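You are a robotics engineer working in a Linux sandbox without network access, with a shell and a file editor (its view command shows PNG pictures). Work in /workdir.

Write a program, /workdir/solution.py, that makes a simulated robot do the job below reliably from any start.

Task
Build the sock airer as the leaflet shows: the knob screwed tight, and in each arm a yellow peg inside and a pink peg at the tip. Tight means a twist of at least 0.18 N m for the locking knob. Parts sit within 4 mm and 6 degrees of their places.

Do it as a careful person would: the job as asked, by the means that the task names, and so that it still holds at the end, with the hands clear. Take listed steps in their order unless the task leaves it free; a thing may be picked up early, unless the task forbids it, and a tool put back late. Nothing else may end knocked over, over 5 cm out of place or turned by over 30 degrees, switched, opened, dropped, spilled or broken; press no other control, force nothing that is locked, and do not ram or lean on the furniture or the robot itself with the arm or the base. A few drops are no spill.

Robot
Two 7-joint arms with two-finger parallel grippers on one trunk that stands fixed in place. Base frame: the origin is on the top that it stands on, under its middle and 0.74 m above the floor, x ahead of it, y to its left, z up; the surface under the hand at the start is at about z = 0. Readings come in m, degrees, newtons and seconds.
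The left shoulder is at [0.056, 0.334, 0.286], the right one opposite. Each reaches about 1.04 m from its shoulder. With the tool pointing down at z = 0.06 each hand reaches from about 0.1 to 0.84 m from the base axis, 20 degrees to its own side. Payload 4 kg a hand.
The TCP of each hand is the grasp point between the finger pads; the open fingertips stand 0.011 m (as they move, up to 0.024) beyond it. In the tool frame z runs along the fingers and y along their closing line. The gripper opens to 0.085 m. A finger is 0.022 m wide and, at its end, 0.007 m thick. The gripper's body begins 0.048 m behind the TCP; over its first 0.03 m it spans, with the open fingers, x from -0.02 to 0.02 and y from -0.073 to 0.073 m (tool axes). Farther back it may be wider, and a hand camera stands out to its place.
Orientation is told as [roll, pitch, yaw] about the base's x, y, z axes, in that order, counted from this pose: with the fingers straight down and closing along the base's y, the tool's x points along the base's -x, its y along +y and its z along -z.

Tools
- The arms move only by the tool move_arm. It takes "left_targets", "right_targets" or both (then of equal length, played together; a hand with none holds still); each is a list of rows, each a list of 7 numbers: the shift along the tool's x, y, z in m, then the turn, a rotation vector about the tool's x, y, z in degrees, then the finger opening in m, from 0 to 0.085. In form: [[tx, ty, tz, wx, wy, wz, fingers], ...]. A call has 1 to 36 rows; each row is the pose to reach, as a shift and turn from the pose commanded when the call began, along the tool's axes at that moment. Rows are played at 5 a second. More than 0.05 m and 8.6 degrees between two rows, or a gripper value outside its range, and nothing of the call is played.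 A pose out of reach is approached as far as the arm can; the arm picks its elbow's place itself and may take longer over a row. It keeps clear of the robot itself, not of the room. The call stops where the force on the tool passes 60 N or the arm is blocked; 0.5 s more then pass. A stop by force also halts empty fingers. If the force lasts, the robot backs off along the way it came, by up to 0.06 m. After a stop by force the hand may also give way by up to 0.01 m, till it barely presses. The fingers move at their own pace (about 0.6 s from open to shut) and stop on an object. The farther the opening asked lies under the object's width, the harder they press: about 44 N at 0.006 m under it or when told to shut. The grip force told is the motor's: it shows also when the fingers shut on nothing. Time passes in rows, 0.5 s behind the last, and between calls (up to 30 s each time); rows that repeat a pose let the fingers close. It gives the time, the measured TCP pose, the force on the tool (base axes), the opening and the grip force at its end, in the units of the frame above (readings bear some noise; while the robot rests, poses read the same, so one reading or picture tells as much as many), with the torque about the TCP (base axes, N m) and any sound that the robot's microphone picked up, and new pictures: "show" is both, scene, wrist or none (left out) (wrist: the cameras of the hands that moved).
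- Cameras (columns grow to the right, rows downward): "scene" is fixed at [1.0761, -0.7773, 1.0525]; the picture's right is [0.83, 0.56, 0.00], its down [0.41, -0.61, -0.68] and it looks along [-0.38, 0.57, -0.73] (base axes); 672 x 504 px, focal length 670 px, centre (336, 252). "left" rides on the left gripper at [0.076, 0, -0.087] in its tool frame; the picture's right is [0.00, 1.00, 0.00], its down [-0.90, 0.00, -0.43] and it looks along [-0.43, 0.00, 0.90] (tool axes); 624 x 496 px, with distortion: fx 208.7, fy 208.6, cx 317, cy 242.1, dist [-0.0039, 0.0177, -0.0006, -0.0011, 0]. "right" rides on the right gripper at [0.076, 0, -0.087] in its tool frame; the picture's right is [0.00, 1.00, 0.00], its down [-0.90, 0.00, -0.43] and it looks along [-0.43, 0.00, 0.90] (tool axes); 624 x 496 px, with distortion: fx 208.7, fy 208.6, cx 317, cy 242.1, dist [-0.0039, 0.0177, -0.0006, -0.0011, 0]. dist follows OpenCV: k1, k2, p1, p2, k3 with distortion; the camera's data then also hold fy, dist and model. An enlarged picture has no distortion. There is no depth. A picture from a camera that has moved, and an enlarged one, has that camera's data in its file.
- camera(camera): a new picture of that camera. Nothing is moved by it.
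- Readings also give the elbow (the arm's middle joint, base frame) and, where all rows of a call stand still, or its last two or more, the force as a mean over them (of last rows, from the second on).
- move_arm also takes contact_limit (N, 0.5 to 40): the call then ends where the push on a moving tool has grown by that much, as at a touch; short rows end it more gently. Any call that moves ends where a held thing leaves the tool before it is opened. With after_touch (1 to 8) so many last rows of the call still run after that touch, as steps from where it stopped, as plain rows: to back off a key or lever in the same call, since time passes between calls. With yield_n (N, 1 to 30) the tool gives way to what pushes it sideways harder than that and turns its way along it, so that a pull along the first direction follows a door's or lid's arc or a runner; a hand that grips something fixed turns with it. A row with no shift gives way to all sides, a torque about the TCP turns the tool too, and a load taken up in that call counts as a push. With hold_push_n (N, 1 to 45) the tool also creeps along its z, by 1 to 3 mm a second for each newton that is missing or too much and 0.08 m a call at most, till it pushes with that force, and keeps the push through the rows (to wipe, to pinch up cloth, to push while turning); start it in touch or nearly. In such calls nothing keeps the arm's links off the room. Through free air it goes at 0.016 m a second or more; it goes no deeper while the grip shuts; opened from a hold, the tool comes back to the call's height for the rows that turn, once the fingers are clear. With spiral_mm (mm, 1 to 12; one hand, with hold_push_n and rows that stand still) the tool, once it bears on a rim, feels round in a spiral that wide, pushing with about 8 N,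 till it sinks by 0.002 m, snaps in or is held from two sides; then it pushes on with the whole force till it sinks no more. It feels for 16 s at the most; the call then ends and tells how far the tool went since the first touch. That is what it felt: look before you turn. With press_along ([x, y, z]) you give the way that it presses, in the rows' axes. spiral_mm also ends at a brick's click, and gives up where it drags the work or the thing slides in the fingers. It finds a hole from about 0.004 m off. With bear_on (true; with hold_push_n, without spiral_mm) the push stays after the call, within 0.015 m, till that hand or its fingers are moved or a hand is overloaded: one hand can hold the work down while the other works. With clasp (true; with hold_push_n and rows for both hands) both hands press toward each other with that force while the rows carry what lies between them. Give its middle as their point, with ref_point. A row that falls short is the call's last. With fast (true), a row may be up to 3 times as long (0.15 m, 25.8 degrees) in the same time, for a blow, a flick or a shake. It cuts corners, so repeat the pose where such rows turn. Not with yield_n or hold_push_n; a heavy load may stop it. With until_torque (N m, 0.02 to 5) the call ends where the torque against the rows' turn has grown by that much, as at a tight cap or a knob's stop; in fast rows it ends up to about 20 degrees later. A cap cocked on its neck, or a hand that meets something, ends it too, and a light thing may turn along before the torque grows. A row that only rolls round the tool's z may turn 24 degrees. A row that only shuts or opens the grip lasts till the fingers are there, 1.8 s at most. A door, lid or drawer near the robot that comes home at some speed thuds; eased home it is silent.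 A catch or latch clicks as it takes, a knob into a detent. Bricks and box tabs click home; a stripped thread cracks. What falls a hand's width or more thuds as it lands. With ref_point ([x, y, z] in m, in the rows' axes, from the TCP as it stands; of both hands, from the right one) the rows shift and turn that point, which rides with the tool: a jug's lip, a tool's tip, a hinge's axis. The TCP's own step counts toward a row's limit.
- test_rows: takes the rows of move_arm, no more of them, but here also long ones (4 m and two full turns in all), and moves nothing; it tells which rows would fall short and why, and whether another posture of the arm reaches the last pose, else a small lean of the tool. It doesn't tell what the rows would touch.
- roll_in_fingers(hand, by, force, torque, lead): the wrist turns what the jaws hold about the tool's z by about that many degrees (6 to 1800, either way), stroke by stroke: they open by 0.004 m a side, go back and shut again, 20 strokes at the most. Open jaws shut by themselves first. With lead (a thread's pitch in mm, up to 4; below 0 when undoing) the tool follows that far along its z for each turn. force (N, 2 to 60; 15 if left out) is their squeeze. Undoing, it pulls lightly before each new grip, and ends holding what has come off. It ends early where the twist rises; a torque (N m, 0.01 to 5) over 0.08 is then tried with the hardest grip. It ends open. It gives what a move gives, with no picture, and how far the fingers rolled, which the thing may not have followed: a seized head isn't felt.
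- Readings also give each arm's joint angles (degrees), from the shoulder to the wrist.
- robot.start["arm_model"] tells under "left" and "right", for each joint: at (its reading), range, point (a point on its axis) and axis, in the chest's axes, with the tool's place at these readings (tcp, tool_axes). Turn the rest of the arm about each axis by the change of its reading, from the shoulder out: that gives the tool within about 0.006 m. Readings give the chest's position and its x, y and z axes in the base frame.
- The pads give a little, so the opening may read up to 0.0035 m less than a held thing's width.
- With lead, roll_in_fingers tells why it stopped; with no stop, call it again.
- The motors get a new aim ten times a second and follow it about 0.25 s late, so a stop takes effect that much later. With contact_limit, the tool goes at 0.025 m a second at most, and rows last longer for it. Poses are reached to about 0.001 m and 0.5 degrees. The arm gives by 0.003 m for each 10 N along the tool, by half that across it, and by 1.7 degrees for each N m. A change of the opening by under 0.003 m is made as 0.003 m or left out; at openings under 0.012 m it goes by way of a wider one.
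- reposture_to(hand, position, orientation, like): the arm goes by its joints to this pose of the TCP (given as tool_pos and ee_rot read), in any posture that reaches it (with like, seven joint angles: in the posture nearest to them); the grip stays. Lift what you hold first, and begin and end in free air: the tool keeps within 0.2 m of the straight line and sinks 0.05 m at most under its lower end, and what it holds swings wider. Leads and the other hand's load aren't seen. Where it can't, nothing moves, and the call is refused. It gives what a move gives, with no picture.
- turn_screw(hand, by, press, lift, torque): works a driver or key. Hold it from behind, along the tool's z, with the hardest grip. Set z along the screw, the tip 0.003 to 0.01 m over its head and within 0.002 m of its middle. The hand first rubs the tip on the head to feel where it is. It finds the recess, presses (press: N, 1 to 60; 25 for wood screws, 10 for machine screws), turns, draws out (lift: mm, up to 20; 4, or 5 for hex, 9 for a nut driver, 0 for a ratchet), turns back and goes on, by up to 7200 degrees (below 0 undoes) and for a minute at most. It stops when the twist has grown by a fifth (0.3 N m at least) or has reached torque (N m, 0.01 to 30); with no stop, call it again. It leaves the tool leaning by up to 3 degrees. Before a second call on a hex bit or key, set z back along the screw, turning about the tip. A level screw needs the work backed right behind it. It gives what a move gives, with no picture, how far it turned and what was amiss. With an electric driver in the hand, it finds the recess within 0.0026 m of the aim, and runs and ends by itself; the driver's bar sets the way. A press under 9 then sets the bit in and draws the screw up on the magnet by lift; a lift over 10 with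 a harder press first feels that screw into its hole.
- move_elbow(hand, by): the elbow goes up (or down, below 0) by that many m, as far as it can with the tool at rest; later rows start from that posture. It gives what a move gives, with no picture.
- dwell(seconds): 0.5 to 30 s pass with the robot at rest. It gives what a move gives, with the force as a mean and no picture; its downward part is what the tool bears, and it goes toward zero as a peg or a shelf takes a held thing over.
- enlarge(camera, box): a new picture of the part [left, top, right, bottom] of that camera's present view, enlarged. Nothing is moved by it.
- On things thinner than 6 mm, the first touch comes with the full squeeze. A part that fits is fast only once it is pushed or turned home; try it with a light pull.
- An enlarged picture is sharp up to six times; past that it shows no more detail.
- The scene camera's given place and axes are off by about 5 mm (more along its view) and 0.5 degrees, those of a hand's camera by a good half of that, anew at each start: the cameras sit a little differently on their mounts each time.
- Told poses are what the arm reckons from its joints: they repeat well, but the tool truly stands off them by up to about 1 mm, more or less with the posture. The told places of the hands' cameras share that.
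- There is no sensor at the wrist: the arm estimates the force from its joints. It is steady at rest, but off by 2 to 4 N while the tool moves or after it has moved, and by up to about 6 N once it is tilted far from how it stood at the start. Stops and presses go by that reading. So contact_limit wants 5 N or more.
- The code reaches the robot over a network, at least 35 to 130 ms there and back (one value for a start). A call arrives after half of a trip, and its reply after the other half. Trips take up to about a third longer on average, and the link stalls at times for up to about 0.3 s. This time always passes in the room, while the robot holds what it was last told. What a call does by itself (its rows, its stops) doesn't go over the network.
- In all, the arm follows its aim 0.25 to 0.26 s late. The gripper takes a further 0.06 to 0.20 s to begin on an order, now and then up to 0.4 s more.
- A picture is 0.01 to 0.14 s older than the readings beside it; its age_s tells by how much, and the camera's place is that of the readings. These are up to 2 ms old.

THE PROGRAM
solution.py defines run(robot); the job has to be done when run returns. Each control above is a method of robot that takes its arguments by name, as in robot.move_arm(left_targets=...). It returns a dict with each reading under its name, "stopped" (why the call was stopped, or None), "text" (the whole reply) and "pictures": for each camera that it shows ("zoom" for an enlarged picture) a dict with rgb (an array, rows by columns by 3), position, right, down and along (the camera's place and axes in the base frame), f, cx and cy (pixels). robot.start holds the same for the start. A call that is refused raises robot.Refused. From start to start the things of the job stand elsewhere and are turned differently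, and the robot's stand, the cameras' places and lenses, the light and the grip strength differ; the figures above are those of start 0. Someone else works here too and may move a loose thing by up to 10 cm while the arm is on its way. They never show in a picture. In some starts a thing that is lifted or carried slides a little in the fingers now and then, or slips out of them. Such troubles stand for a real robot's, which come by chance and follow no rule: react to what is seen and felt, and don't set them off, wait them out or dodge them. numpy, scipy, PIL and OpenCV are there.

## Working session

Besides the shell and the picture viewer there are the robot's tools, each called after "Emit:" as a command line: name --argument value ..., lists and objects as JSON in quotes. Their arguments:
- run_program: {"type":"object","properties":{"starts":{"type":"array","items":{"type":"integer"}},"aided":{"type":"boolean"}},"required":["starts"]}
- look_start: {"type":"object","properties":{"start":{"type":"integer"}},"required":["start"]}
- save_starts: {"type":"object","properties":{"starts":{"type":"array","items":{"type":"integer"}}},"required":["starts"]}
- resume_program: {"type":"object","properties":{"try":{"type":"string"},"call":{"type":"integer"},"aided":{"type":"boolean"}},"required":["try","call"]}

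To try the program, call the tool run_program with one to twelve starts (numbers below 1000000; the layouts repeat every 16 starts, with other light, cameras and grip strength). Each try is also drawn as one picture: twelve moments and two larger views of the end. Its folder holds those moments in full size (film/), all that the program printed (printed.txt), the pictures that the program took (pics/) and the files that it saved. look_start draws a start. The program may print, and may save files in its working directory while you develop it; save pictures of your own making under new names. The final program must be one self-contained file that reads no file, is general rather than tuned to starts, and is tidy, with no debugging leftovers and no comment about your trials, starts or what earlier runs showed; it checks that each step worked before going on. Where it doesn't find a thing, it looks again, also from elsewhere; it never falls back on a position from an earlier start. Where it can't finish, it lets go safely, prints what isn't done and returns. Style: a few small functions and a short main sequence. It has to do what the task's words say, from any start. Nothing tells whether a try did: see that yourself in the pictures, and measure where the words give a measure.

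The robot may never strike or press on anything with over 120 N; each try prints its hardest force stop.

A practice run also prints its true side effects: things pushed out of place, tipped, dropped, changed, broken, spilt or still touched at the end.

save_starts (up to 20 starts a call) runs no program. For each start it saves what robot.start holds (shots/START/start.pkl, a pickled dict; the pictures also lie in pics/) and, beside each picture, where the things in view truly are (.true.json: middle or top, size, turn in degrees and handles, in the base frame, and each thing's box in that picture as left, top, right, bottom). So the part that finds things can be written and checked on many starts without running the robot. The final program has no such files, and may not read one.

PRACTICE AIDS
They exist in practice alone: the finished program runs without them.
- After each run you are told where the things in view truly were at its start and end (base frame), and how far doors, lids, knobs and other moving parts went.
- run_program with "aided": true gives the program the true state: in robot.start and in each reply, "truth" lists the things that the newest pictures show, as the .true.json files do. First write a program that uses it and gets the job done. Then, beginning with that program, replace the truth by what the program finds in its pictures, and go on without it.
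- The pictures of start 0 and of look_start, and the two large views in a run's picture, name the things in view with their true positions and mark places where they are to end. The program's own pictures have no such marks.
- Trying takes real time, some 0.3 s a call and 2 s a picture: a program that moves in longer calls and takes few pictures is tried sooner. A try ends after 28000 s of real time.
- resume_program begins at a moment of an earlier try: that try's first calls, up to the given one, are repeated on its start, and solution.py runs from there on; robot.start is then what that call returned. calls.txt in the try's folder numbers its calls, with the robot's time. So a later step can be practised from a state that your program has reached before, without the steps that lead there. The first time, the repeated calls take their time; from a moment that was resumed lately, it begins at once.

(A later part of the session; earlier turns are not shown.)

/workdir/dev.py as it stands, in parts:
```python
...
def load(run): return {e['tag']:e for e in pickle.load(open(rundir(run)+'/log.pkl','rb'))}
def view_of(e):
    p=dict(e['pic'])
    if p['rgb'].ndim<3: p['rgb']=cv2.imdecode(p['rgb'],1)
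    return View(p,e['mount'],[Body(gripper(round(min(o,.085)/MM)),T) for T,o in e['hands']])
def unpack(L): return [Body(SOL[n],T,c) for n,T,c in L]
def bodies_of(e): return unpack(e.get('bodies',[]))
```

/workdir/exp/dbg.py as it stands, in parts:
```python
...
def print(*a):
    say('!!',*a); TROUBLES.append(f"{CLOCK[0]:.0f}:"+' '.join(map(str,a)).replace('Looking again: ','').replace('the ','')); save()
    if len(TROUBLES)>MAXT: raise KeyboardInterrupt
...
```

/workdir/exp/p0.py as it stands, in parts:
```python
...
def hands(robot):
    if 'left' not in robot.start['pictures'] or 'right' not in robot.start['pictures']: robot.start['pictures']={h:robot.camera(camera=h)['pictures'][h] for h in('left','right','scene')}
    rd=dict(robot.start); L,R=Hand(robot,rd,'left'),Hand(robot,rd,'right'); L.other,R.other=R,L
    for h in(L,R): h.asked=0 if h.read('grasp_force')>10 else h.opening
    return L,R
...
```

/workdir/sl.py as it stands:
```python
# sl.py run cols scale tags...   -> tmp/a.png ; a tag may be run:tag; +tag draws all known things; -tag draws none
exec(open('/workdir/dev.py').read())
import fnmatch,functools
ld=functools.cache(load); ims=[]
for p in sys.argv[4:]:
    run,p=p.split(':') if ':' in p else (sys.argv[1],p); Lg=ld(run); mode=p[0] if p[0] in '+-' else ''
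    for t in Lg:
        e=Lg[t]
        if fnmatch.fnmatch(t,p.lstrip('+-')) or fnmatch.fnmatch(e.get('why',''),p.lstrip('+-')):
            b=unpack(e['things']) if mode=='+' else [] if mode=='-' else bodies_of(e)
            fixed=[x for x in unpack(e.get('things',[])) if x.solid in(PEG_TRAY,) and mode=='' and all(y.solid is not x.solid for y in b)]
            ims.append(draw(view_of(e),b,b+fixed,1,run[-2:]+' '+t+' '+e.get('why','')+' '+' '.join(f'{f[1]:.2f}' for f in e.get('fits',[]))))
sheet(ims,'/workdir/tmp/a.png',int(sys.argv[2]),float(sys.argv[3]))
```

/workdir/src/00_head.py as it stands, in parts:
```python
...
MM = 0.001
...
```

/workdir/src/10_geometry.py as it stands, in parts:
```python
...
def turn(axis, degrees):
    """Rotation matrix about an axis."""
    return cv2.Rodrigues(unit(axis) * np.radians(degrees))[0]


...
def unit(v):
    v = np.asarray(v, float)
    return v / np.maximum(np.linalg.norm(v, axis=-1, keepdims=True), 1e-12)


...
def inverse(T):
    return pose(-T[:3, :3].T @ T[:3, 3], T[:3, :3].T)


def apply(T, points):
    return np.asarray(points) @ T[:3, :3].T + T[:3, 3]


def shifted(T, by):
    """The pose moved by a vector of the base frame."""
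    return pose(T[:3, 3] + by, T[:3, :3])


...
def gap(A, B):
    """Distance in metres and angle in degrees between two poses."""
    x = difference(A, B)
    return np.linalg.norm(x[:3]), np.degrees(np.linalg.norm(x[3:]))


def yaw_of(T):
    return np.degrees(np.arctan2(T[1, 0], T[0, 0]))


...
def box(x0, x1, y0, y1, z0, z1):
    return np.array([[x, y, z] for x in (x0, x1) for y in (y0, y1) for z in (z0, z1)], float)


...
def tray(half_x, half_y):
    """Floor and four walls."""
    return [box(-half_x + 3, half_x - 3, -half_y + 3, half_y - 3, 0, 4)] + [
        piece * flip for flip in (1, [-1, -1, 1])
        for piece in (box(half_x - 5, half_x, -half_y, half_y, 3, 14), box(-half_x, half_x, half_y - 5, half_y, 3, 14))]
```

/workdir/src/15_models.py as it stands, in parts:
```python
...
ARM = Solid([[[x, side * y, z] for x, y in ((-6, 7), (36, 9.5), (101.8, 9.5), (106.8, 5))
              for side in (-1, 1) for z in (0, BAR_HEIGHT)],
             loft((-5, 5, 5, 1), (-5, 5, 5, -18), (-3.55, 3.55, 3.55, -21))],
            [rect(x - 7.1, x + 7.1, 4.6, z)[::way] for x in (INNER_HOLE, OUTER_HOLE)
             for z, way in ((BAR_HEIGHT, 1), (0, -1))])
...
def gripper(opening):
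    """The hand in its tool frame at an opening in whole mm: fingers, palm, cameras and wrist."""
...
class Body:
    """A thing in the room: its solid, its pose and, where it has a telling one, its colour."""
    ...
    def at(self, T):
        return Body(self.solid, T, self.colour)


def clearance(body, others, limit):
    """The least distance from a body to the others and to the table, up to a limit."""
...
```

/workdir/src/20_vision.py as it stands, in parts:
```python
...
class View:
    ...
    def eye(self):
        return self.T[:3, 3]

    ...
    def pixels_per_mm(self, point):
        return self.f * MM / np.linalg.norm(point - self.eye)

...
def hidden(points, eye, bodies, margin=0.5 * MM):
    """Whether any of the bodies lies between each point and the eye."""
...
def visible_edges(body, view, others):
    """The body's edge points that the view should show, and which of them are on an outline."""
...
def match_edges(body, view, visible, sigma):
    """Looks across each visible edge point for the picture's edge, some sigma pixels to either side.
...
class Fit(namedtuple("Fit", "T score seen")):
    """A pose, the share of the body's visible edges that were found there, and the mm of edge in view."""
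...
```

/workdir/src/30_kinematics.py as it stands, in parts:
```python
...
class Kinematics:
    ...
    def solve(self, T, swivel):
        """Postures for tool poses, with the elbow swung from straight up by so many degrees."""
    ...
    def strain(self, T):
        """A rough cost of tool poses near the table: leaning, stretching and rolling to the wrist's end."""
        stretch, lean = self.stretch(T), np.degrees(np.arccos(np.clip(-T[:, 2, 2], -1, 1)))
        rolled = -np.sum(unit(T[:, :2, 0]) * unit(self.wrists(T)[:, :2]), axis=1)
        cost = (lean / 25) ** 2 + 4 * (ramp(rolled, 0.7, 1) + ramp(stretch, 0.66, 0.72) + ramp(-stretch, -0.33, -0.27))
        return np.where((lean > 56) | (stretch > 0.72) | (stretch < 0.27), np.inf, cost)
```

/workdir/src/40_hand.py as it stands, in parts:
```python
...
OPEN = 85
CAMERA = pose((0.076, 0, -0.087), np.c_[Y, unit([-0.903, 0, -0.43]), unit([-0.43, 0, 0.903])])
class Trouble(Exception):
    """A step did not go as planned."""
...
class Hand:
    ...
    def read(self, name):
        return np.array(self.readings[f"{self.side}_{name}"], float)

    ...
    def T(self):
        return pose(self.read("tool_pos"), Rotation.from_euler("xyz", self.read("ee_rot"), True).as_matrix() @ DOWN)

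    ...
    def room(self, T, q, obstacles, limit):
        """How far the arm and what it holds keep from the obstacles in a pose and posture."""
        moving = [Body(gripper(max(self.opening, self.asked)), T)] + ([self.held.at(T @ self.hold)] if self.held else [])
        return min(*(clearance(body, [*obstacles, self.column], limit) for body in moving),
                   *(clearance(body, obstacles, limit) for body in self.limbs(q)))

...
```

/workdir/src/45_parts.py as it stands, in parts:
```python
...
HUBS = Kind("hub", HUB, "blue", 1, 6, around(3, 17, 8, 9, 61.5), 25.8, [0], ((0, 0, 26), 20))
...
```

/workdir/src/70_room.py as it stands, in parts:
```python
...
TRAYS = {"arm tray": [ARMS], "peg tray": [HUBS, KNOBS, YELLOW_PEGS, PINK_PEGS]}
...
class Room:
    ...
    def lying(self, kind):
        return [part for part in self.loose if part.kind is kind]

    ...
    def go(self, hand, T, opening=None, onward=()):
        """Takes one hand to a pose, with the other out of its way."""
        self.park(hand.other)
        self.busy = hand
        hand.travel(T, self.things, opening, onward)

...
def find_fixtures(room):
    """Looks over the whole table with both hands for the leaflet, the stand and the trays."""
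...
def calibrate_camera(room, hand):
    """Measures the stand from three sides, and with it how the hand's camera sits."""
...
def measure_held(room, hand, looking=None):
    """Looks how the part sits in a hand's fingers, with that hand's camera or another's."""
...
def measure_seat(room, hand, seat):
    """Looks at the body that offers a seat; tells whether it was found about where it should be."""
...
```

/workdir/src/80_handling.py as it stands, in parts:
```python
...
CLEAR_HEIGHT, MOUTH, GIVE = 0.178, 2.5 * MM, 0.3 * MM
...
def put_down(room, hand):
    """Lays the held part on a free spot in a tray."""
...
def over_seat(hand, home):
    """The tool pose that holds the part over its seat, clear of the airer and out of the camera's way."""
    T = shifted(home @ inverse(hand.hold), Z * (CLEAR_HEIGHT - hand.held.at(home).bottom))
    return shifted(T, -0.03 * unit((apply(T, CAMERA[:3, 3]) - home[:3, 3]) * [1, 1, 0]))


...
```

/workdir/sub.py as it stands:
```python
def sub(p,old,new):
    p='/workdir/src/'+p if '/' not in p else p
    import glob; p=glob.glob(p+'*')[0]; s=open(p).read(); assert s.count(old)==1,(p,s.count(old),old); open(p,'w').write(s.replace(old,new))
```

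View /workdir/tmp/a.png

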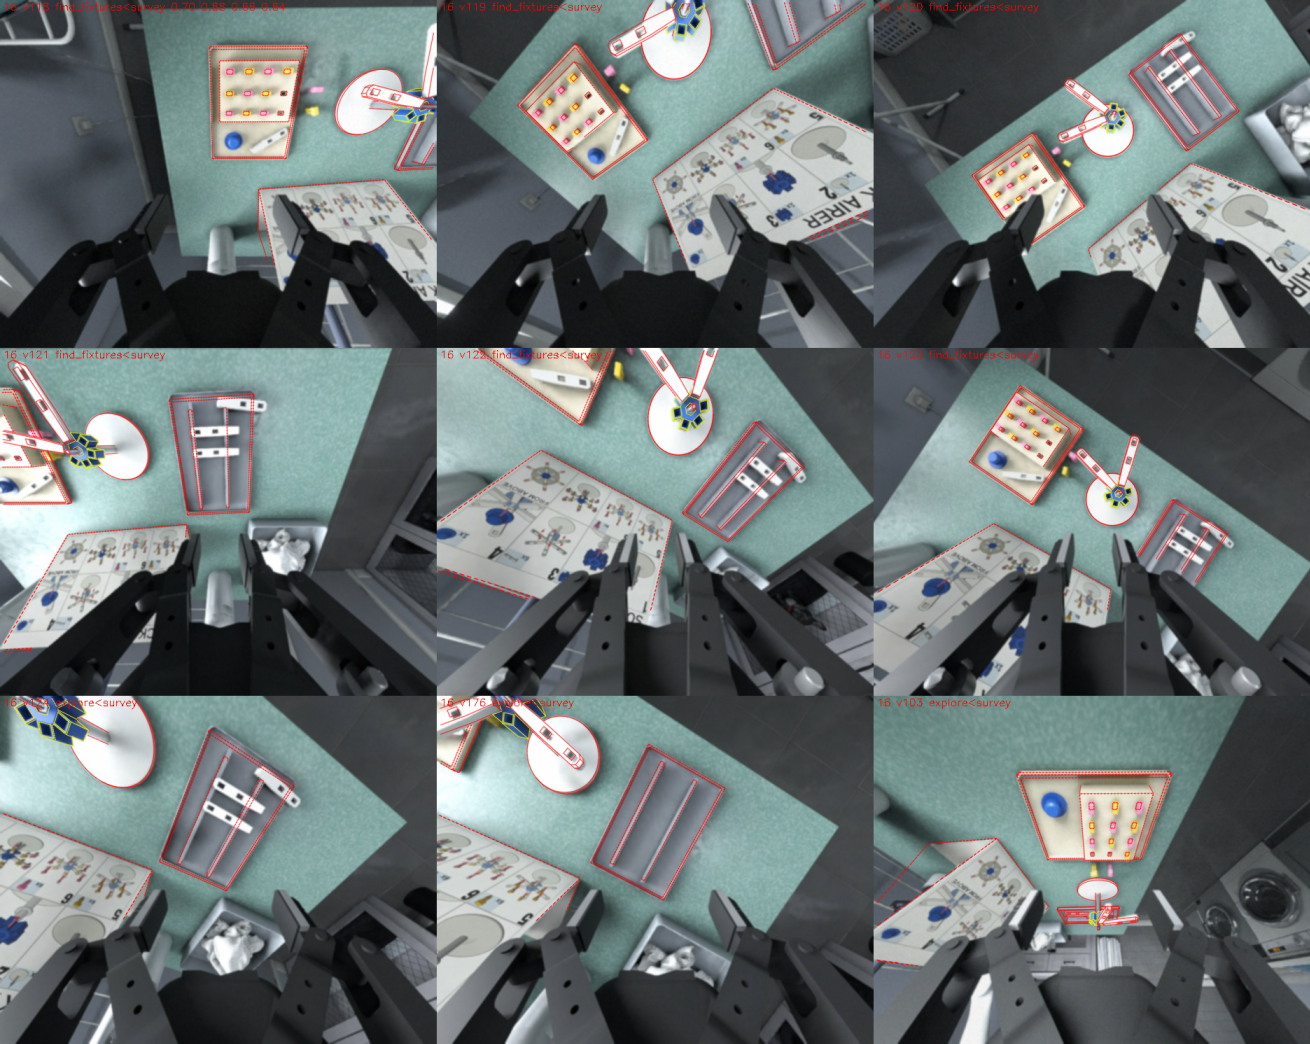

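```bash
cd /workdir && cat tmp/t2.py; ls runs | tr '\n' ' '; python3 sl.py 016 2 1.1 v177 v202 v234 v99
```

```text
# offline replay of the survey
exec(open('/workdir/dev.py').read())
def truth(s):
    for f in glob.glob(f'/workdir/shots/{s%16 if s%16!=9 else 25}/**/*scene*.true.json',recursive=True):
        d=json.load(open(f)); return d if isinstance(d,list) else d['things']
    return []
ims=[];out={}
for s in map(int,sys.argv[1:]):
    L=load(f'012_start{s}'); E=list(L.values()); t0=time.time()
    fixed=[b for b in unpack(pickle.load(open(rundir(f'012_start{s}')+'/room.pkl','rb'))['things']) if b.solid in(STAND,PEG_TRAY,ARM_TRAY,LEAFLET)]
    wides=[i for i,e in enumerate(E) if e['why'].startswith('explore') and e['point'] is None]; loose=[]; rep=[]; tr=truth(s)
    for w,kinds in zip(wides,([ARMS],[HUBS,KNOBS,YELLOW_PEGS,PINK_PEGS])):
        wide=view_of(E[w]); zs=list(itertools.takewhile(lambda e:e['why'].startswith('examine'),E[w+2:]))
        for tray in fixed:
            if tray.solid in(PEG_TRAY,ARM_TRAY) and np.linalg.norm(tray.middle-E[w+1]['point'])<.15:
                f=refit(tray,view_of(E[w+1]),[b for b in fixed if b is not tray],standing(5,2),8); rep.append(f'T{f.score:.2f}/{gap(f.T,tray.T)[0]*1e3:.0f}'); tray.T=f.T
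        for kind in kinds:
            for rough in sightings(kind,wide,[b for b in fixed if b.solid is LEAFLET]+[b for b in loose if b.kind is kind],E[w+1]['point']):
                if sum(b.kind is kind for b in loose)>=kind.count: break
                e=min(zs,key=lambda e:np.linalg.norm(e['point']-rough[:3,3])); v=view_of(e if np.linalg.norm(e['point']-rough[:3,3])<0.02 else E[w+1])
                f=identify(kind,v,rough,fixed+loose); p=Part(kind,f.T); ok=f.score>(0.42 if kind.solid is PEG else 0.6) and f.seen>35 and clearance(p,loose,0)>-0.004
                err=min([np.linalg.norm(p.middle-t['centre']) for t in tr]+[1])*1e3
                if ok: loose.append(p)
                rep.append(f"{kind.name[0]}{'' if ok else '!'}{f.score:.2f}/{err if err<20 else -1:.0f}")
                if ok and (kind is ARMS and f.score<0.8): ims.append(draw(v,[p],fixed+loose,1,f'{s} {f.score:.2f} err {err:.0f} tilt {tilt_of(p.T):.0f}'))
    print(s,[k.count-sum(b.kind is k for b in loose) for k in KINDS],' '.join(rep),f'{time.time()-t0:.0f}s',flush=True)
    pickle.dump(dict(fixed=[([k for k in SOL if SOL[k] is b.solid][0],b.T,None) for b in fixed],loose=[(KINDS.index(b.kind),b.T) for b in loose]),open(f'tmp/scene{s%16}.pkl','wb'))
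pickle.dump(ims,open(f'tmp/ims{sys.argv[1]}.pkl','wb'))
002_start12 003_start12 004_start12 005_start12 006_start12 007_start12 008_start12 009_start12 010_start16 010_start17 010_start18 010_start20 010_start23 010_start24 010_start25 010_start27 010_start29 010_start30 011_start33 011_start36 011_start40 012_start32 012_start33 012_start34 012_start36 012_start39 012_start40 012_start41 012_start42 012_start43 012_start44 012_start45 012_start46 013_start12 014_start51 015_start51 016_start51 
```

View /workdir/tmp/a.png

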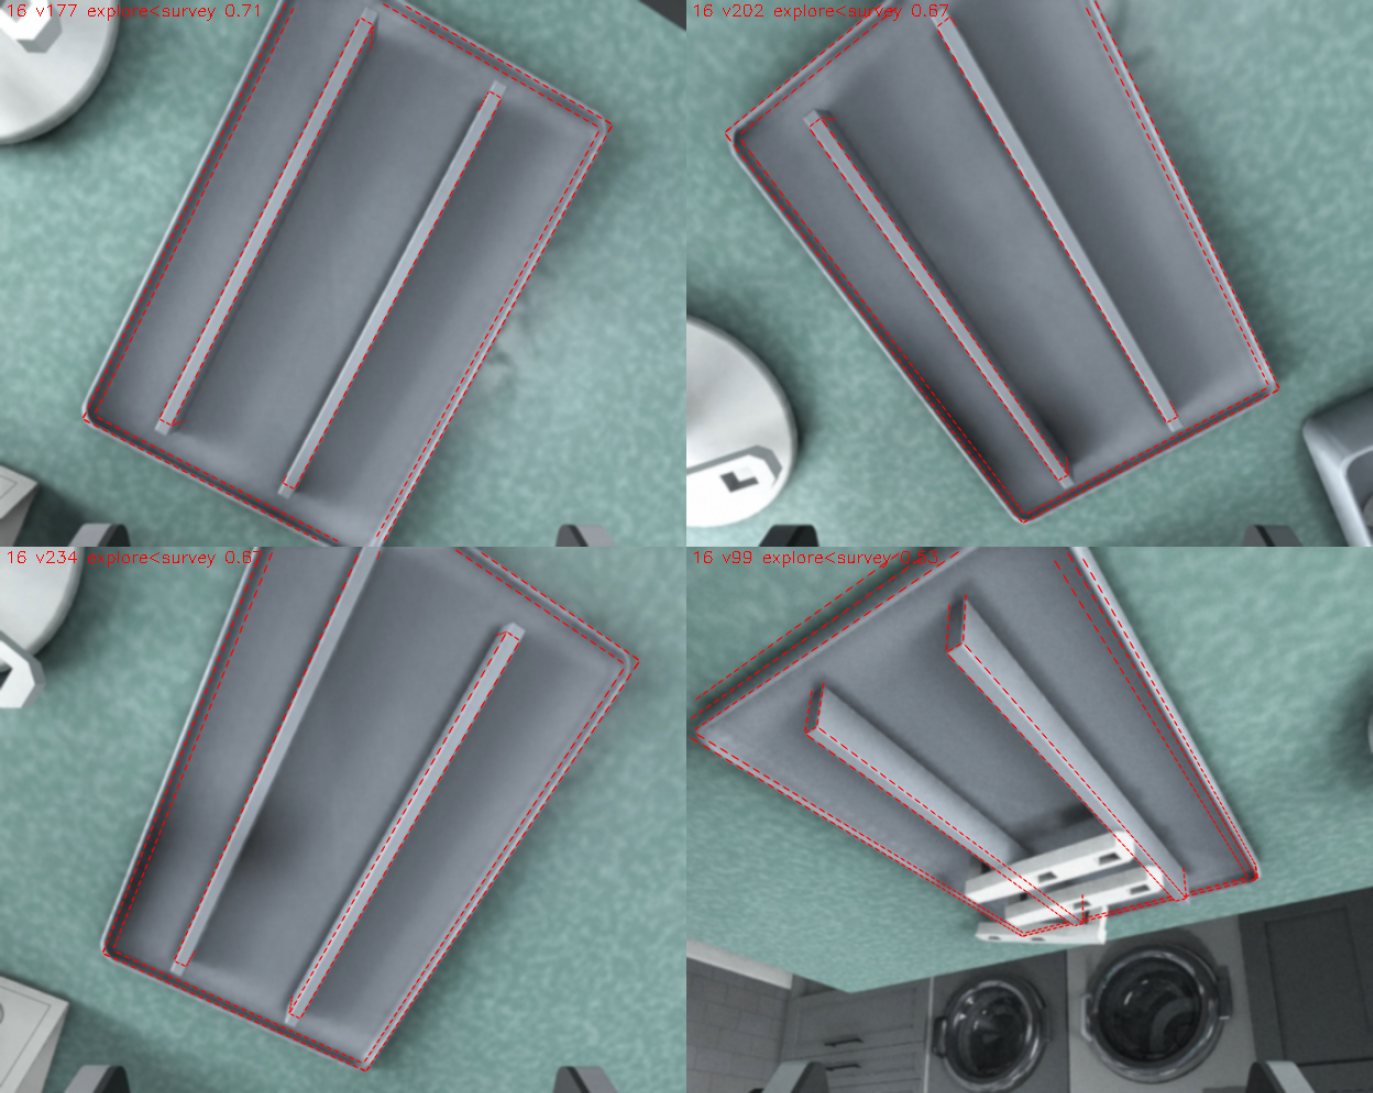

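```bash
cd /workdir && python3 - <<'E'
from sub import sub
sub('15','box(-123, 123,','box(-130, 130,')
E
cat > tmp/t16.py <<'E'
exec(open('/workdir/dev.py').read())
from scipy.linalg import eigh
def weakest(body,view,others):
    vis=visible_edges(body,view,others)
    if not len(vis[0]): return 0,0,0
    m=match_edges(body,view,vis,max(.15*view.pixels_per_mm(body.middle),1.2))
    n=unit(m.slope[:,:3]@view.T[:3,:2]); B=(n.T*m.length)@n+1e-3*np.eye(2); A=(n.T*m.length*m.found)@n
    return m.found@m.length/m.length.sum(), eigh(A,B,eigvals_only=True)[0], m.length.sum()/view.pixels_per_mm(body.middle)
for run in ['016']+[f'012_start{s}' for s in (32,39,40,42,44,45)]:
    out=[]
    for t,e in load(run).items():
        for b in bodies_of(e)[-1:]:
            if b.solid is ARM:
                oth=[o for o in unpack(e.get('things',[])) if gap(o.T,b.T)[0]>.006 or o.solid is not ARM]
                s,w,l=weakest(b,view_of(e),oth); out.append(f"{t}{e['why'][8:9]}:{s:.2f}/{w:.2f}/{l:.0f}")
    print(run,' '.join(out))
E
python3 tmp/t16.py
```

```text
016 v14s:0.87/0.79/558 v15s:0.94/0.90/422 v16s:0.94/0.93/417 v17s:0.98/0.98/364 v18s:0.99/0.97/330 v19s:0.95/0.94/427 v44l:0.94/0.80/329 v45h:0.92/0.88/279 v46h:0.81/0.80/279 v48h:0.73/0.70/279 v50l:0.82/0.80/328 v51l:0.95/0.85/328 v52h:0.94/0.94/276 v53h:0.79/0.78/276 v55h:0.82/0.82/276 v57l:0.81/0.81/328 v58l:0.92/0.72/329 v59h:0.90/0.78/278 v60h:0.83/0.80/275 v70s:0.66/0.37/266 v71s:0.75/0.70/281 v72s:0.40/0.25/91 v73s:0.73/0.65/280 v89h:0.89/0.87/276 v90h:0.82/0.80/280 v100s:0.76/0.32/380 v101s:0.66/0.16/285 v102s:0.92/0.73/363 v126s:0.98/0.97/367 v127s:0.91/0.84/496 v128s:0.98/0.96/342 v129s:0.07/0.05/161 v130s:0.30/0.12/137 v131s:0.93/0.87/78 v147l:0.94/0.83/333 v148h:0.92/0.82/280 v149h:0.87/0.66/278 v151h:0.87/0.79/242 v153l:0.85/0.61/299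 v154l:0.92/0.75/333 v155h:0.92/0.85/281 v156h:0.71/0.57/288 v158h:0.74/0.72/283 v160l:0.81/0.78/326 v161l:0.94/0.84/333 v162h:0.84/0.74/278 v163h:0.85/0.65/278 v165h:0.86/0.81/264 v167l:0.86/0.78/314 v168l:0.49/0.14/248 v169l:0.53/0.02/195 v178s:0.62/0.06/195 v194l:0.48/0.17/389 v203s:0.44/0.21/583 v204s:0.44/0.21/382 v205s:0.33/0.33/452 v206s:0.30/0.25/558 v207s:0.38/0.23/500 v208s:0.53/0.37/219 v209s:0.39/0.07/235 v210s:0.57/0.12/378 v226l:0.52/0.03/282 v235s:0.45/0.30/454 v236s:0.29/0.19/308 v237s:0.38/0.36/481 v238s:0.27/0.19/236 v239s:0.74/0.30/305 v255l:0.45/0.21/181 v264s:0.41/0.21/426 v265s:0.47/0.22/472 v266s:0.49/0.25/425 v267s:0.41/0.06/307 v268s:0.37/0.06/469 v269s:0.49/0.05/399 v285l:0.31/0.20/146 v294s:0.45/0.23/586 v295s:0.44/0.15/371 v296s:0.34/0.33/481 v297s:0.31/0.30/499 v298s:0.41/0.26/508 v299s:0.23/0.21/196 v300s:0.31/0.25/487 v301s:0.41/0.12/391 v302s:0.37/0.20/305 v303s:0.57/0.23/304 v319l:0.54/0.05/229 v328s:0.45/0.32/447 v329s:0.34/0.32/465 v330s:0.71/0.25/314 v346l:0.63/0.54/184 v347l:0.67/0.18/260
012_start32 v11e:0.90/0.72/361 v12e:0.99/0.99/352 v13e:0.99/0.99/335 v14e:0.94/0.91/436 v15e:0.96/0.96/424 v16e:0.93/0.91/464
012_start39 v11e:0.99/0.99/338 v12e:0.92/0.91/382 v13e:0.94/0.93/459 v14e:0.96/0.93/443 v15e:0.97/0.96/492 v16e:0.55/0.22/429 v17e:0.55/0.46/259 v18e:0.44/0.31/209 v19e:0.33/0.33/229 v20e:0.29/0.29/86
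012_start40 v11e:0.94/0.90/363 v12e:0.96/0.86/325 v13e:0.89/0.87/456 v14e:0.92/0.76/415 v15e:0.93/0.91/486 v16e:0.70/0.47/402
012_start42 v11e:0.97/0.90/340 v12e:0.97/0.95/433 v13e:0.93/0.93/464 v14e:0.43/0.10/331 v15e:0.48/0.24/276 v16e:0.31/0.27/342 v17e:0.33/0.20/357 v18e:0.30/0.15/338 v19e:0.29/0.28/292 v20e:0.22/0.21/275
012_start44 v11e:0.99/0.99/319 v12e:0.96/0.89/412 v13e:0.93/0.89/425 v14e:0.96/0.92/429 v15e:0.70/0.64/426 v16e:0.95/0.85/454
012_start45 v11e:0.98/0.97/340 v12e:0.98/0.97/357 v13e:0.83/0.81/479 v14e:0.94/0.79/445 v15e:0.66/0.64/430 v16e:0.93/0.92/417
```

```bash
cd /workdir && python3 - <<'E'
from sub import sub
sub('20','Match = namedtuple("Match", "slope offset weight found length")','Match = namedtuple("Match", "slope offset weight found length normal")')
sub('20','''    a weight, how well an edge was found there (0 to 1) and the pixels of edge that it stands for.''','''    a weight, how well an edge was found there (0 to 1), the pixels of edge that it stands for and its normal.''')
sub('20','found[best], length)','found[best], length, normal)')
sub('20','''class Fit(namedtuple("Fit", "T score seen")):
    """A pose, the share of the body's visible edges that were found there, and the mm of edge in view."""
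''','''class Fit(namedtuple("Fit", "T score seen weakest", defaults=(0, 0, 0))):
    """A pose, the share of visible edges found there, the mm of edge in view, and the share in the weakest direction."""
''')
sub('20','''            return Fit(body.T, 0.0, 0.0)
''','''            return Fit(body.T)
''')
sub('20','slope, offset, weight, found, length = (','slope, offset, weight, found, length, normal = (')
sub('20','''    return Fit(moved.T, found @ length / length.sum(), np.sum(length / np.repeat(scales, counts)))''',
'''    shares = np.linalg.solve((normal.T * length) @ normal + 0.01 * np.eye(2), (normal.T * length * found) @ normal)
    return Fit(moved.T, found @ length / length.sum(), np.sum(length / np.repeat(scales, counts)),
               np.linalg.eigvals(shares).real.min())''')
sub('20','default=Fit(body.T, 0.0, 0.0))','default=Fit(body.T))')
sub('50','''        return Fit(rough, 0.0, 0.0)
''','''        return Fit(rough)
''')
sub('50','default=Fit(rough, 0.0, 0.0))','default=Fit(rough))')
sub('50','''        return [found for found in fits if clearance(part.at(found.T), others, 0) > -0.005]''',
'''        return [found for found in fits if clearance(part.at(found.T), others, 0) > -0.005
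                and (kind.colour or found.seen > 140 and found.weakest > 0.42)]''')

sub('70','''        self.leads, self.failed_grips, self.surveys = [], [], 0''','''        self.leads, self.failed_grips, self.surveys, self.stale = [], [], 0, True''')
sub('70','''def survey(room, kind):
    """Finds everything anew: in the trays, where parts were last seen and, till one of a kind is found, all over."""
    held = [hand.held for hand in room.hands if hand.held]
    leads, room.leads = room.leads + [part.middle for part in room.loose if part not in held], []
    room.loose, choice, room.surveys = held, room.surveys % 3, room.surveys + 1
    find_fixtures(room)
    for hand in room.hands[::-1]:
        if not hand.calibrated:
            calibrate_camera(room, hand)
''','''def get_bearings(room):
    """Finds the fixtures, and at first also how the cameras sit."""
    room.stale = True
    find_fixtures(room)
    for hand in room.hands[::-1]:
        if not hand.calibrated:
            calibrate_camera(room, hand)


def survey(room, kind):
    """Finds the loose parts anew: in the trays, where they were last seen and, till one of a kind is found, all over."""
    leads, room.leads = room.leads + [part.middle for part in room.loose], []
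    room.loose, choice, room.surveys, room.stale = [], room.surveys % 3, room.surveys + 1, False
''')
sub('80','''    """Lays the held part on a free spot in a tray."""''','''    """Lays the held part on a free spot in its tray."""''')
sub('80','''    spots = [apply(room.fixtures[name].T, (x * MM, y * MM, 0.004)) for name in TRAYS if name in room.fixtures
             for x in (-80, 0, 80) for y in (-50, 10, 50)]
    opening, options = min(hand.opening + 14, OPEN), []
''','''    spots = [apply(tray.T, (x * MM, y * MM, 0.004)) for name, tray in room.fixtures.items() if part.kind in TRAYS.get(name, ())
             for x in (-80, 0, 80) for y in (-50, 10, 50)]
    opening, options, room.stale = min(hand.opening + 14, OPEN), [], True
''')
sub('80','''def over_seat(hand, home):
    """The tool pose that holds the part over its seat, clear of the airer and out of the camera's way."""
    T = shifted(home @ inverse(hand.hold), Z * (CLEAR_HEIGHT - hand.held.at(home).bottom))
    return shifted(T, -0.03 * unit((apply(T, CAMERA[:3, 3]) - home[:3, 3]) * [1, 1, 0]))
''','''def beside_seat(room, hand, seat, home):
    """Tool poses that hold the part clear of the airer and beside its seat, first where it least hides the seat."""
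    def hiding(T):
        return hidden(points, apply(T, CAMERA[:3, 3]), [Body(gripper(hand.opening), T), hand.held.at(T @ hand.hold)]).mean()

    points = apply(seat.holder.T, seat.holder.solid.skin)
    points = points[np.linalg.norm(points - seat.T[:3, 3], axis=1) < 0.04]
    over = shifted(home @ inverse(hand.hold), Z * (CLEAR_HEIGHT - hand.held.at(home).bottom))
    poses = np.array([shifted(over, turn(Z, yaw_of(seat.T) + way) @ (0.032, 0, 0)) for way in range(0, 360, 45)])
    return poses[np.argsort([hiding(T) for T in poses] + np.minimum(hand.kinematics.strain(poses), 20) / 20)]
''')
sub('80','''    for attempt, yaw in enumerate((0, 0, 6, -6) if part.kind is HUBS else (0, 0, 0)):
        room.go(hand, over_seat(hand, seat.T @ plan.spin), onward=[seat.T @ plan.spin @ inverse(hand.hold)])
        measure_held(room, hand)
        if not measure_seat(room, hand, seat):
            raise Trouble("the airer is not where it was")
''','''    for attempt, yaw in enumerate((0, 0, 6, -6) if part.kind is HUBS else (0, 0, 0)):
        for T in beside_seat(room, hand, seat, seat.T @ plan.spin)[attempt::2][:2]:
            room.go(hand, T, onward=[seat.T @ plan.spin @ inverse(hand.hold)])
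            measure_held(room, hand)
            if measure_seat(room, hand, seat):
                break
        else:
            raise Trouble("the airer is not where it was")
''')
sub('80','''        put_down(room, hand)
        return survey(room, part.kind)
''','''        return put_down(room, hand)
''')
sub('80','def beside_seat(room, hand, seat, home):','def beside_seat(hand, seat, home):')
sub('80','beside_seat(room, hand, seat, seat.T','beside_seat(hand, seat, seat.T')
sub('90','''    elif room.lying(kind):
        pick_up''','''    elif room.stale:
        survey(room, kind)
    elif room.lying(kind):
        pick_up''')
sub('90','''                survey(room, kind)
                lost = False''','''                get_bearings(room)
                lost = False''')
sub('90','range(12 + 5 * kind.count)','range(16 + 6 * kind.count)')
E
python3 build.py exp/dbg.py && cat build.py sub.py
```

```text
1992 lines
#!/usr/bin/env python3
# build.py [extra files...]: concatenates src/*.py and the given experiment files into solution.py
import sys,glob
files=sorted(glob.glob('/workdir/src/*.py'))+sys.argv[1:]
text='\n\n\n'.join(open(f).read().strip('\n') for f in files)+'\n'
compile(text,'solution.py','exec'); open('/workdir/solution.py','w').write(text); print(len(text.split('\n')),'lines')
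def sub(p,old,new):
    p='/workdir/src/'+p if '/' not in p else p
    import glob; p=glob.glob(p+'*')[0]; s=open(p).read(); assert s.count(old)==1,(p,s.count(old),old); open(p,'w').write(s.replace(old,new))
```

Emit:
run_program --starts '[48,49,50,53]'

```text
start 48: the program ran to its end; ended at 1524 s after 1363 calls; force stops 0; side effects: none; picture: runs/017_start48/film.png
truly, at the start (base frame, m): airer stand middle [0.565, -0.019, 0.077], turned -172.0 degrees; airer hub middle [0.445, 0.195, 0.017], turned 90.0 degrees; airer arm middle [0.621, -0.416, 0.017], turned 169.0 degrees; yellow sock peg middle [0.613, 0.097, 0.024], turned 153.0 degrees; pink sock peg middle [0.615, 0.223, 0.029], turned 90.0 degrees; airer arm middle [0.591, -0.337, 0.023], turned 96.0 degrees; yellow sock peg middle [0.615, 0.267, 0.029], turned 90.0 degrees; pink sock peg middle [0.615, 0.311, 0.029], turned 90.0 degrees; airer arm middle [0.545, -0.345, 0.023], turned 96.0 degrees; yellow sock peg middle [0.57, 0.223, 0.029], turned 90.0 degrees; pink sock peg middle [0.541, 0.118, 0.024], turned -131.0 degrees; airer arm middle [0.5, -0.371, 0.023], turned 87.0 degrees; yellow sock peg middle [0.57, 0.311, 0.029], turned 90.0 degrees; pink sock peg middle [0.57, 0.267, 0.029], turned 90.0 degrees; airer arm middle [0.454, -0.354, 0.023], turned 96.0 degrees; yellow sock peg middle [0.525, 0.179, 0.029], turned 90.0 degrees
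truly, at the end (base frame, m): airer stand middle [0.565, -0.02, 0.077], turned -172.0 degrees; airer hub middle [0.566, -0.02, 0.118], turned 68.0 degrees; airer arm middle [0.493, -0.028, 0.126], turned -174.0 degrees; yellow sock peg middle [0.638, -0.009, 0.134], turned -171.0 degrees; pink sock peg middle [0.614, 0.222, 0.029], turned 90.0 degrees; airer arm middle [0.638, -0.009, 0.125], turned 9.0 degrees; yellow sock peg middle [0.592, 0.049, 0.133], turned -106.0 degrees; pink sock peg middle [0.614, 0.31, 0.029], turned 90.0 degrees; airer arm middle [0.613, -0.076, 0.125], turned -50.0 degrees; yellow sock peg middle [0.493, -0.028, 0.134], turned -176.0 degrees; pink sock peg middle [0.541, 0.118, 0.024], turned -131.0 degrees; airer arm middle [0.522, 0.039, 0.125], turned 126.0 degrees; yellow sock peg middle [0.522, 0.038, 0.133], turned 127.0 degrees; pink sock peg middle [0.569, 0.266, 0.029], turned 90.0 degrees; airer arm middle [0.538, -0.087, 0.126], turned -112.0 degrees; yellow sock peg middle [0.612, -0.076, 0.132], turned 127.0 degrees
207:fingers did not get part. | 272:part slipped out of fingers. | 732:yellow peg is not seen well in fingers. | 975:yellow peg is not where it was. | 1015:yellow peg is not where it was. | 1103:pink peg is not where it was. | 1160:pink peg has slid in fingers. | 1524:Not done: pink peg (6 of 6) real 2246s

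start 49: the program ran to its end; ended at 1009 s after 685 calls; force stops 0; side effects: none; picture: runs/017_start49/film.png
truly, at the start (base frame, m): airer stand middle [0.499, -0.08, 0.077], turned 110.0 degrees; airer hub middle [0.404, 0.17, 0.017], turned 92.0 degrees; airer arm middle [0.591, -0.428, 0.008], turned -99.0 degrees; yellow sock peg middle [0.557, 0.096, 0.024], turned -137.0 degrees; pink sock peg middle [0.565, 0.223, 0.029], turned 90.0 degrees; airer arm middle [0.541, -0.33, 0.023], turned 90.0 degrees; yellow sock peg middle [0.565, 0.267, 0.029], turned 90.0 degrees; pink sock peg middle [0.565, 0.311, 0.029], turned 90.0 degrees; airer arm middle [0.495, -0.33, 0.023], turned 90.0 degrees; yellow sock peg middle [0.52, 0.223, 0.029], turned 90.0 degrees; pink sock peg middle [0.417, 0.099, 0.024], turned -114.0 degrees; airer arm middle [0.449, -0.33, 0.023], turned 90.0 degrees; yellow sock peg middle [0.52, 0.311, 0.029], turned 90.0 degrees; pink sock peg middle [0.52, 0.267, 0.029], turned 90.0 degrees; airer arm middle [0.403, -0.33, 0.023], turned 90.0 degrees; yellow sock peg middle [0.502, 0.123, 0.019], turned -74.0 degrees
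truly, at the end (base frame, m): airer stand middle [0.499, -0.08, 0.077], turned 110.0 degrees; airer hub middle [0.499, -0.08, 0.118], turned -71.0 degrees; airer arm middle [0.427, -0.067, 0.125], turned 171.0 degrees; yellow sock peg middle [0.524, -0.149, 0.133], turned 109.0 degrees; pink sock peg middle [0.613, -0.103, 0.133], turned 170.0 degrees; airer arm middle [0.477, -0.01, 0.125], turned 108.0 degrees; yellow sock peg middle [0.477, -0.011, 0.134], turned 110.0 degrees; pink sock peg middle [0.426, -0.168, 0.132], turned 48.0 degrees; airer arm middle [0.524, -0.149, 0.125], turned -70.0 degrees; yellow sock peg middle [0.428, -0.068, 0.133], turned -11.0 degrees; pink sock peg middle [0.539, -0.188, 0.132], turned 109.0 degrees; airer arm middle [0.572, -0.094, 0.125], turned -11.0 degrees; yellow sock peg middle [0.452, -0.136, 0.133], turned -130.0 degrees; pink sock peg middle [0.575, 0.007, 0.132], turned -132.0 degrees; airer arm middle [0.548, -0.024, 0.125], turned 49.0 degrees; yellow sock peg middle [0.572, -0.094, 0.133], turned -12.0 degrees
1009:The airer is built. real 1252s

start 50: the program ran to its end; ended at 1377 s after 881 calls; force stops 0; side effects: airer peg pink1 is still touched; picture: runs/017_start50/film.png
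truly, at the start (base frame, m): airer stand middle [0.582, -0.104, 0.077], turned -117.0 degrees; airer hub middle [0.445, 0.145, 0.017], turned 90.0 degrees; airer arm middle [0.656, -0.304, 0.02], turned -107.0 degrees; yellow sock peg middle [0.615, 0.129, 0.029], turned 90.0 degrees; pink sock peg middle [0.615, 0.173, 0.029], turned 90.0 degrees; airer arm middle [0.615, -0.44, 0.02], turned 82.0 degrees; yellow sock peg middle [0.615, 0.217, 0.029], turned 90.0 degrees; pink sock peg middle [0.575, 0.373, 0.024], turned 160.0 degrees; airer arm middle [0.553, -0.385, 0.023], turned 90.0 degrees; yellow sock peg middle [0.57, 0.173, 0.029], turned 90.0 degrees; pink sock peg middle [0.57, 0.129, 0.029], turned 90.0 degrees; airer arm middle [0.507, -0.385, 0.023], turned 90.0 degrees; yellow sock peg middle [0.57, 0.261, 0.029], turned 90.0 degrees; pink sock peg middle [0.57, 0.217, 0.029], turned 90.0 degrees; airer arm middle [0.461, -0.385, 0.023], turned 90.0 degrees; yellow sock peg middle [0.525, 0.129, 0.029], turned 90.0 degrees
truly, at the end (base frame, m): airer stand middle [0.361, 0.12, 0.087], turned -129.0 degrees; airer hub middle [0.356, 0.12, 0.127], turned -8.0 degrees; airer arm middle [0.427, 0.113, 0.144], turned -5.0 degrees; yellow sock peg middle [0.398, 0.178, 0.146], turned 55.0 degrees; pink sock peg middle [0.629, 0.196, 0.029], turned 87.0 degrees; airer arm middle [0.312, 0.06, 0.129], turned -124.0 degrees; yellow sock peg middle [0.327, 0.188, 0.138], turned -70.0 degrees; pink sock peg middle [0.46, 0.085, 0.202], turned 173.0 degrees; airer arm middle [0.382, 0.052, 0.138], turned -68.0 degrees; yellow sock peg middle [0.312, 0.061, 0.136], turned 54.0 degrees; pink sock peg middle [0.582, 0.154, 0.029], turned 87.0 degrees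; airer arm middle [0.328, 0.188, 0.131], turned 111.0 degrees; yellow sock peg middle [0.282, 0.13, 0.132], turned -8.0 degrees; pink sock peg middle [0.587, 0.243, 0.029], turned 87.0 degrees; airer arm middle [0.399, 0.178, 0.14], turned 53.0 degrees; yellow sock peg middle [0.381, 0.052, 0.146], turned -70.0 degrees
224:fingers did not get part. | 793:yellow peg is not in its seat. | 1075:fingers did not get part. | 1148:fingers did not get part. | 1220:left hand found no way to its goal. | 1223:left hand found no way to its goal. | 1286:airer is not where it was. | 1316:airer is not where it was. | 1376:airer is not where it was. real 1842s

start 53: the program ran to its end; ended at 1373 s after 1201 calls; force stops 0; side effects: none; picture: runs/017_start53/film.png
truly, at the start (base frame, m): airer stand middle [0.473, -0.141, 0.077], turned -24.0 degrees; airer hub middle [0.445, 0.145, 0.017], turned 90.0 degrees; airer arm middle [0.629, -0.398, 0.023], turned 84.0 degrees; yellow sock peg middle [0.615, 0.129, 0.029], turned 90.0 degrees; pink sock peg middle [0.615, 0.173, 0.029], turned 90.0 degrees; airer arm middle [0.583, -0.393, 0.023], turned 84.0 degrees; yellow sock peg middle [0.615, 0.217, 0.029], turned 90.0 degrees; pink sock peg middle [0.61, 0.322, 0.024], turned 33.0 degrees; airer arm middle [0.537, -0.388, 0.023], turned 84.0 degrees; yellow sock peg middle [0.57, 0.173, 0.029], turned 90.0 degrees; pink sock peg middle [0.57, 0.129, 0.029], turned 90.0 degrees; airer arm middle [0.482, -0.443, 0.02], turned 96.0 degrees; yellow sock peg middle [0.57, 0.261, 0.029], turned 90.0 degrees; pink sock peg middle [0.57, 0.217, 0.029], turned 90.0 degrees; airer arm middle [0.446, -0.377, 0.023], turned 84.0 degrees; yellow sock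 peg middle [0.53, 0.093, 0.028], turned 169.0 degrees
truly, at the end (base frame, m): airer stand middle [0.471, -0.14, 0.077], turned -24.0 degrees; airer hub middle [0.472, -0.14, 0.118], turned 37.0 degrees; airer arm middle [0.54, -0.168, 0.125], turned -23.0 degrees; yellow sock peg middle [0.466, -0.067, 0.133], turned 95.0 degrees; pink sock peg middle [0.613, 0.173, 0.029], turned 90.0 degrees; airer arm middle [0.466, -0.067, 0.125], turned 93.0 degrees; yellow sock peg middle [0.405, -0.112, 0.134], turned 157.0 degrees; pink sock peg middle [0.61, 0.322, 0.024], turned 33.0 degrees; airer arm middle [0.416, -0.187, 0.125], turned -139.0 degrees; yellow sock peg middle [0.416, -0.187, 0.133], turned 40.0 degrees; pink sock peg middle [0.577, -0.183, 0.145], turned -23.0 degrees; airer arm middle [0.483, -0.212, 0.125], turned -80.0 degrees; yellow sock peg middle [0.531, -0.097, 0.133], turned -144.0 degrees; pink sock peg middle [0.568, 0.217, 0.029], turned 90.0 degrees; airer arm middle [0.404, -0.112, 0.126], turned 157.0 degrees; yellow sock peg middle [0.539, -0.168, 0.132], turned 156.0 degrees
1372:Not done: pink peg (6 of 6) real 2449s
```

View /workdir/runs/017_start49/film.png

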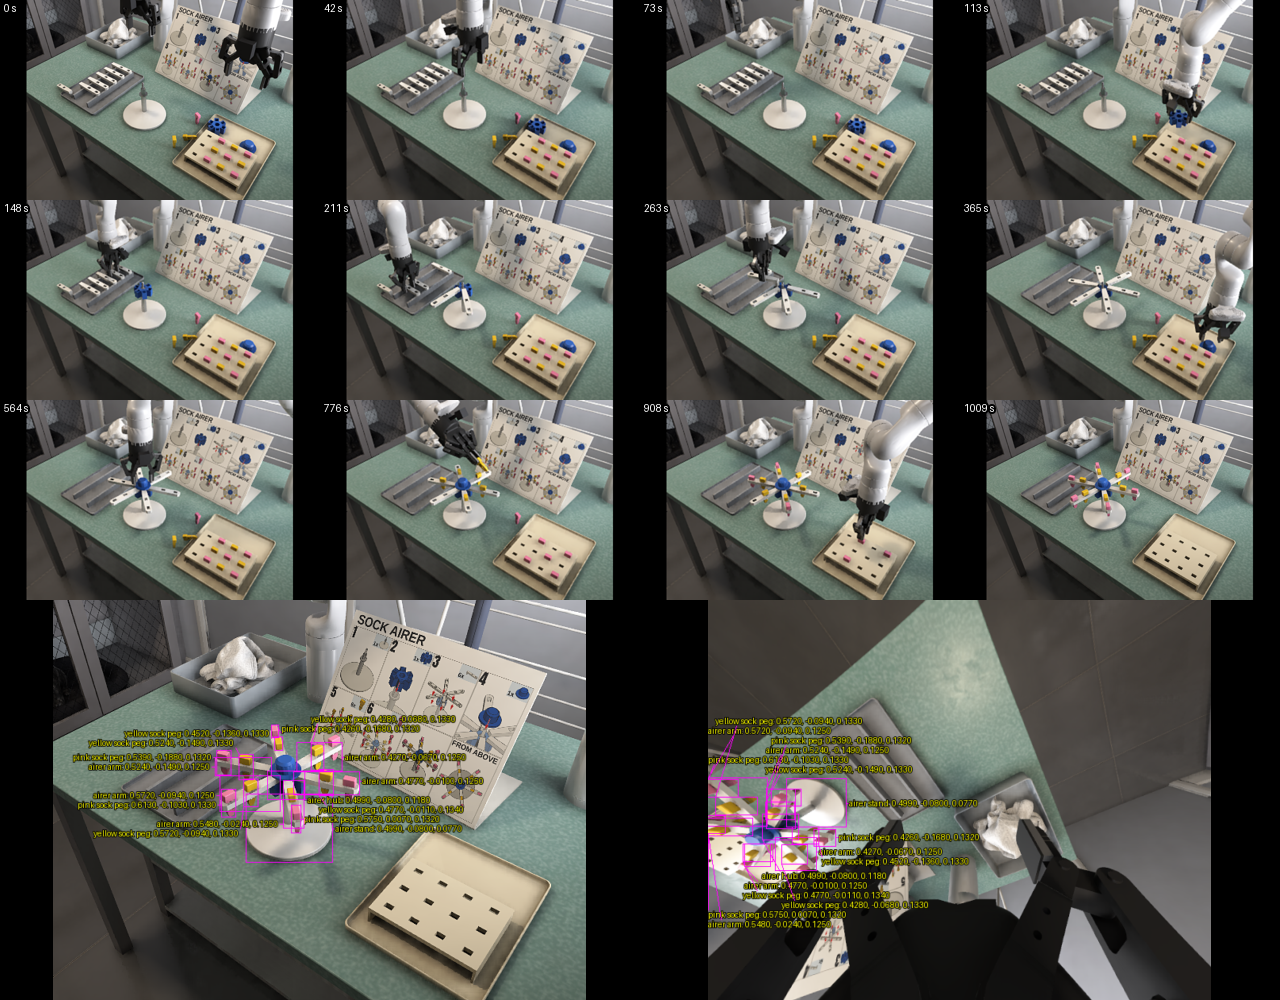

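```bash
cd /workdir; cat > tr.sh <<'E'
#!/bin/bash
# tr.sh run t0 t1 [c]: trace between two times; c keeps the calls
f=$(ls -d /workdir/runs/$1*)/trace.txt
awk -F/ -v a=$2 -v b=$3 '$1+0>=a && $1+0<=b' $f | { if [ -z "$4" ]; then grep -v "   c[0-9]"; else cat; fi; } | grep -v "find_fixture<" | sed -E 's#/ *[0-9]+ # #; s/ +/ /g; s/ [0-9.]+s$//; s/score=//; s/seen=//' | cut -c1-${W:-170}
E
chmod +x tr.sh; ./tr.sh 017_start53 0 2000 | grep -n ">> \(pick_up\|drive\|review\|screw\|pass\|put\)\|<< \(inspect\|screw\)\|!!" | awk '{printf "%s ",$0; if (/<< inspect/) print ""}' | sed -E 's/[0-9]+: / /g' | cut -c1-150 | head -60
```

```text
 94.0 >> pick_up hub  135.5 << inspect home True 
 135.5 >> pick_up arm  172.8 << inspect home True 
 172.8 >> pick_up arm  205.9 << inspect home True 
 205.9 >> pick_up arm  240.3 << inspect home True 
 240.3 >> pick_up arm  276.7 << inspect home True 
 276.7 >> pick_up arm  305.3 << inspect home True 
 305.3 >> pick_up arm  344.6 << inspect home True 
 344.6 >> review   346.6 >> pick_up locking knob  379.9 >> screw left  559.6 << screw True  561.4 << inspect home True 
 561.4 >> review   570.6 >> pick_up yellow peg  605.9 << inspect home True 
 605.9 >> pick_up yellow peg  650.5 << inspect home True 
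 650.5 >> pick_up yellow peg  685.0 << inspect home True 
 685.0 >> pick_up yellow peg  715.6 << inspect home True 
 715.6 >> pick_up yellow peg  747.5 << inspect home True 
 747.5 >> pick_up yellow peg  763.8 >> pass_over left   822.7 << inspect home False 
 822.7 >> drive_home yellow peg  824.5 << inspect home False 
 833.2 << inspect home False 
 833.2 >> drive_home yellow peg  834.5 << inspect home False 
 841.2 << inspect home True 
 841.2 >> review   843.4 >> pick_up pink peg  881.5 << inspect home False 
 881.5 >> drive_home pink peg  883.5 << inspect home False 
 891.9 << inspect home False 
 891.9 >> drive_home pink peg  893.4 << inspect home False 
 902.2 << inspect home False 
 902.2 >> drive_home pink peg  903.7 << inspect home False 
 912.4 << inspect home False 
 912.4 >> drive_home pink peg  914.0 << inspect home False 
 922.7 << inspect home False 
 922.7 >> drive_home pink peg  924.2 << inspect home False 
 932.9 << inspect home False 
 932.9 >> drive_home pink peg  934.4 << inspect home False 
 943.2 << inspect home False 
 943.2 >> drive_home pink peg  944.8 << inspect home False 
 951.7 << inspect home False 
 951.7 >> drive_home pink peg  953.2 << inspect home False 
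 962.1 << inspect home False 
 962.1 >> drive_home pink peg  963.6 << inspect home False 
 972.1 << inspect home False 
 972.1 >> drive_home pink peg  973.5 << inspect home False 
 982.2 << inspect home False 
 982.2 >> drive_home pink peg  983.6 << inspect home False 
 992.1 << inspect home False 
 992.1 >> drive_home pink peg  993.5 << inspect home False 
610:1002.1 << inspect home False 
611:1002.1 >> drive_home pink peg 619:1003.5 << inspect home False 
629:1012.2 << inspect home False 
630:1012.2 >> drive_home pink peg 638:1013.6 << inspect home False 
648:1022.1 << inspect home False 
649:1022.1 >> drive_home pink peg 657:1023.6 << inspect home False 
667:1032.0 << inspect home False 
668:1032.0 >> drive_home pink peg 676:1033.5 << inspect home False 
686:1042.0 << inspect home False 
687:1042.0 >> drive_home pink peg 695:1043.4 << inspect home False 
705:1052.0 << inspect home False 
706:1052.0 >> drive_home pink peg 714:1053.4 << inspect home False 
724:1062.0 << inspect home False 
725:1062.0 >> drive_home pink peg 733:1063.5 << inspect home False 
743:1071.5 << inspect home False 
744:1071.5 >> drive_home pink peg 752:1072.9 << inspect home False 
762:1081.6 << inspect home False 
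763:1081.6 >> drive_home pink peg 771:1083.1 << inspect home False 
```

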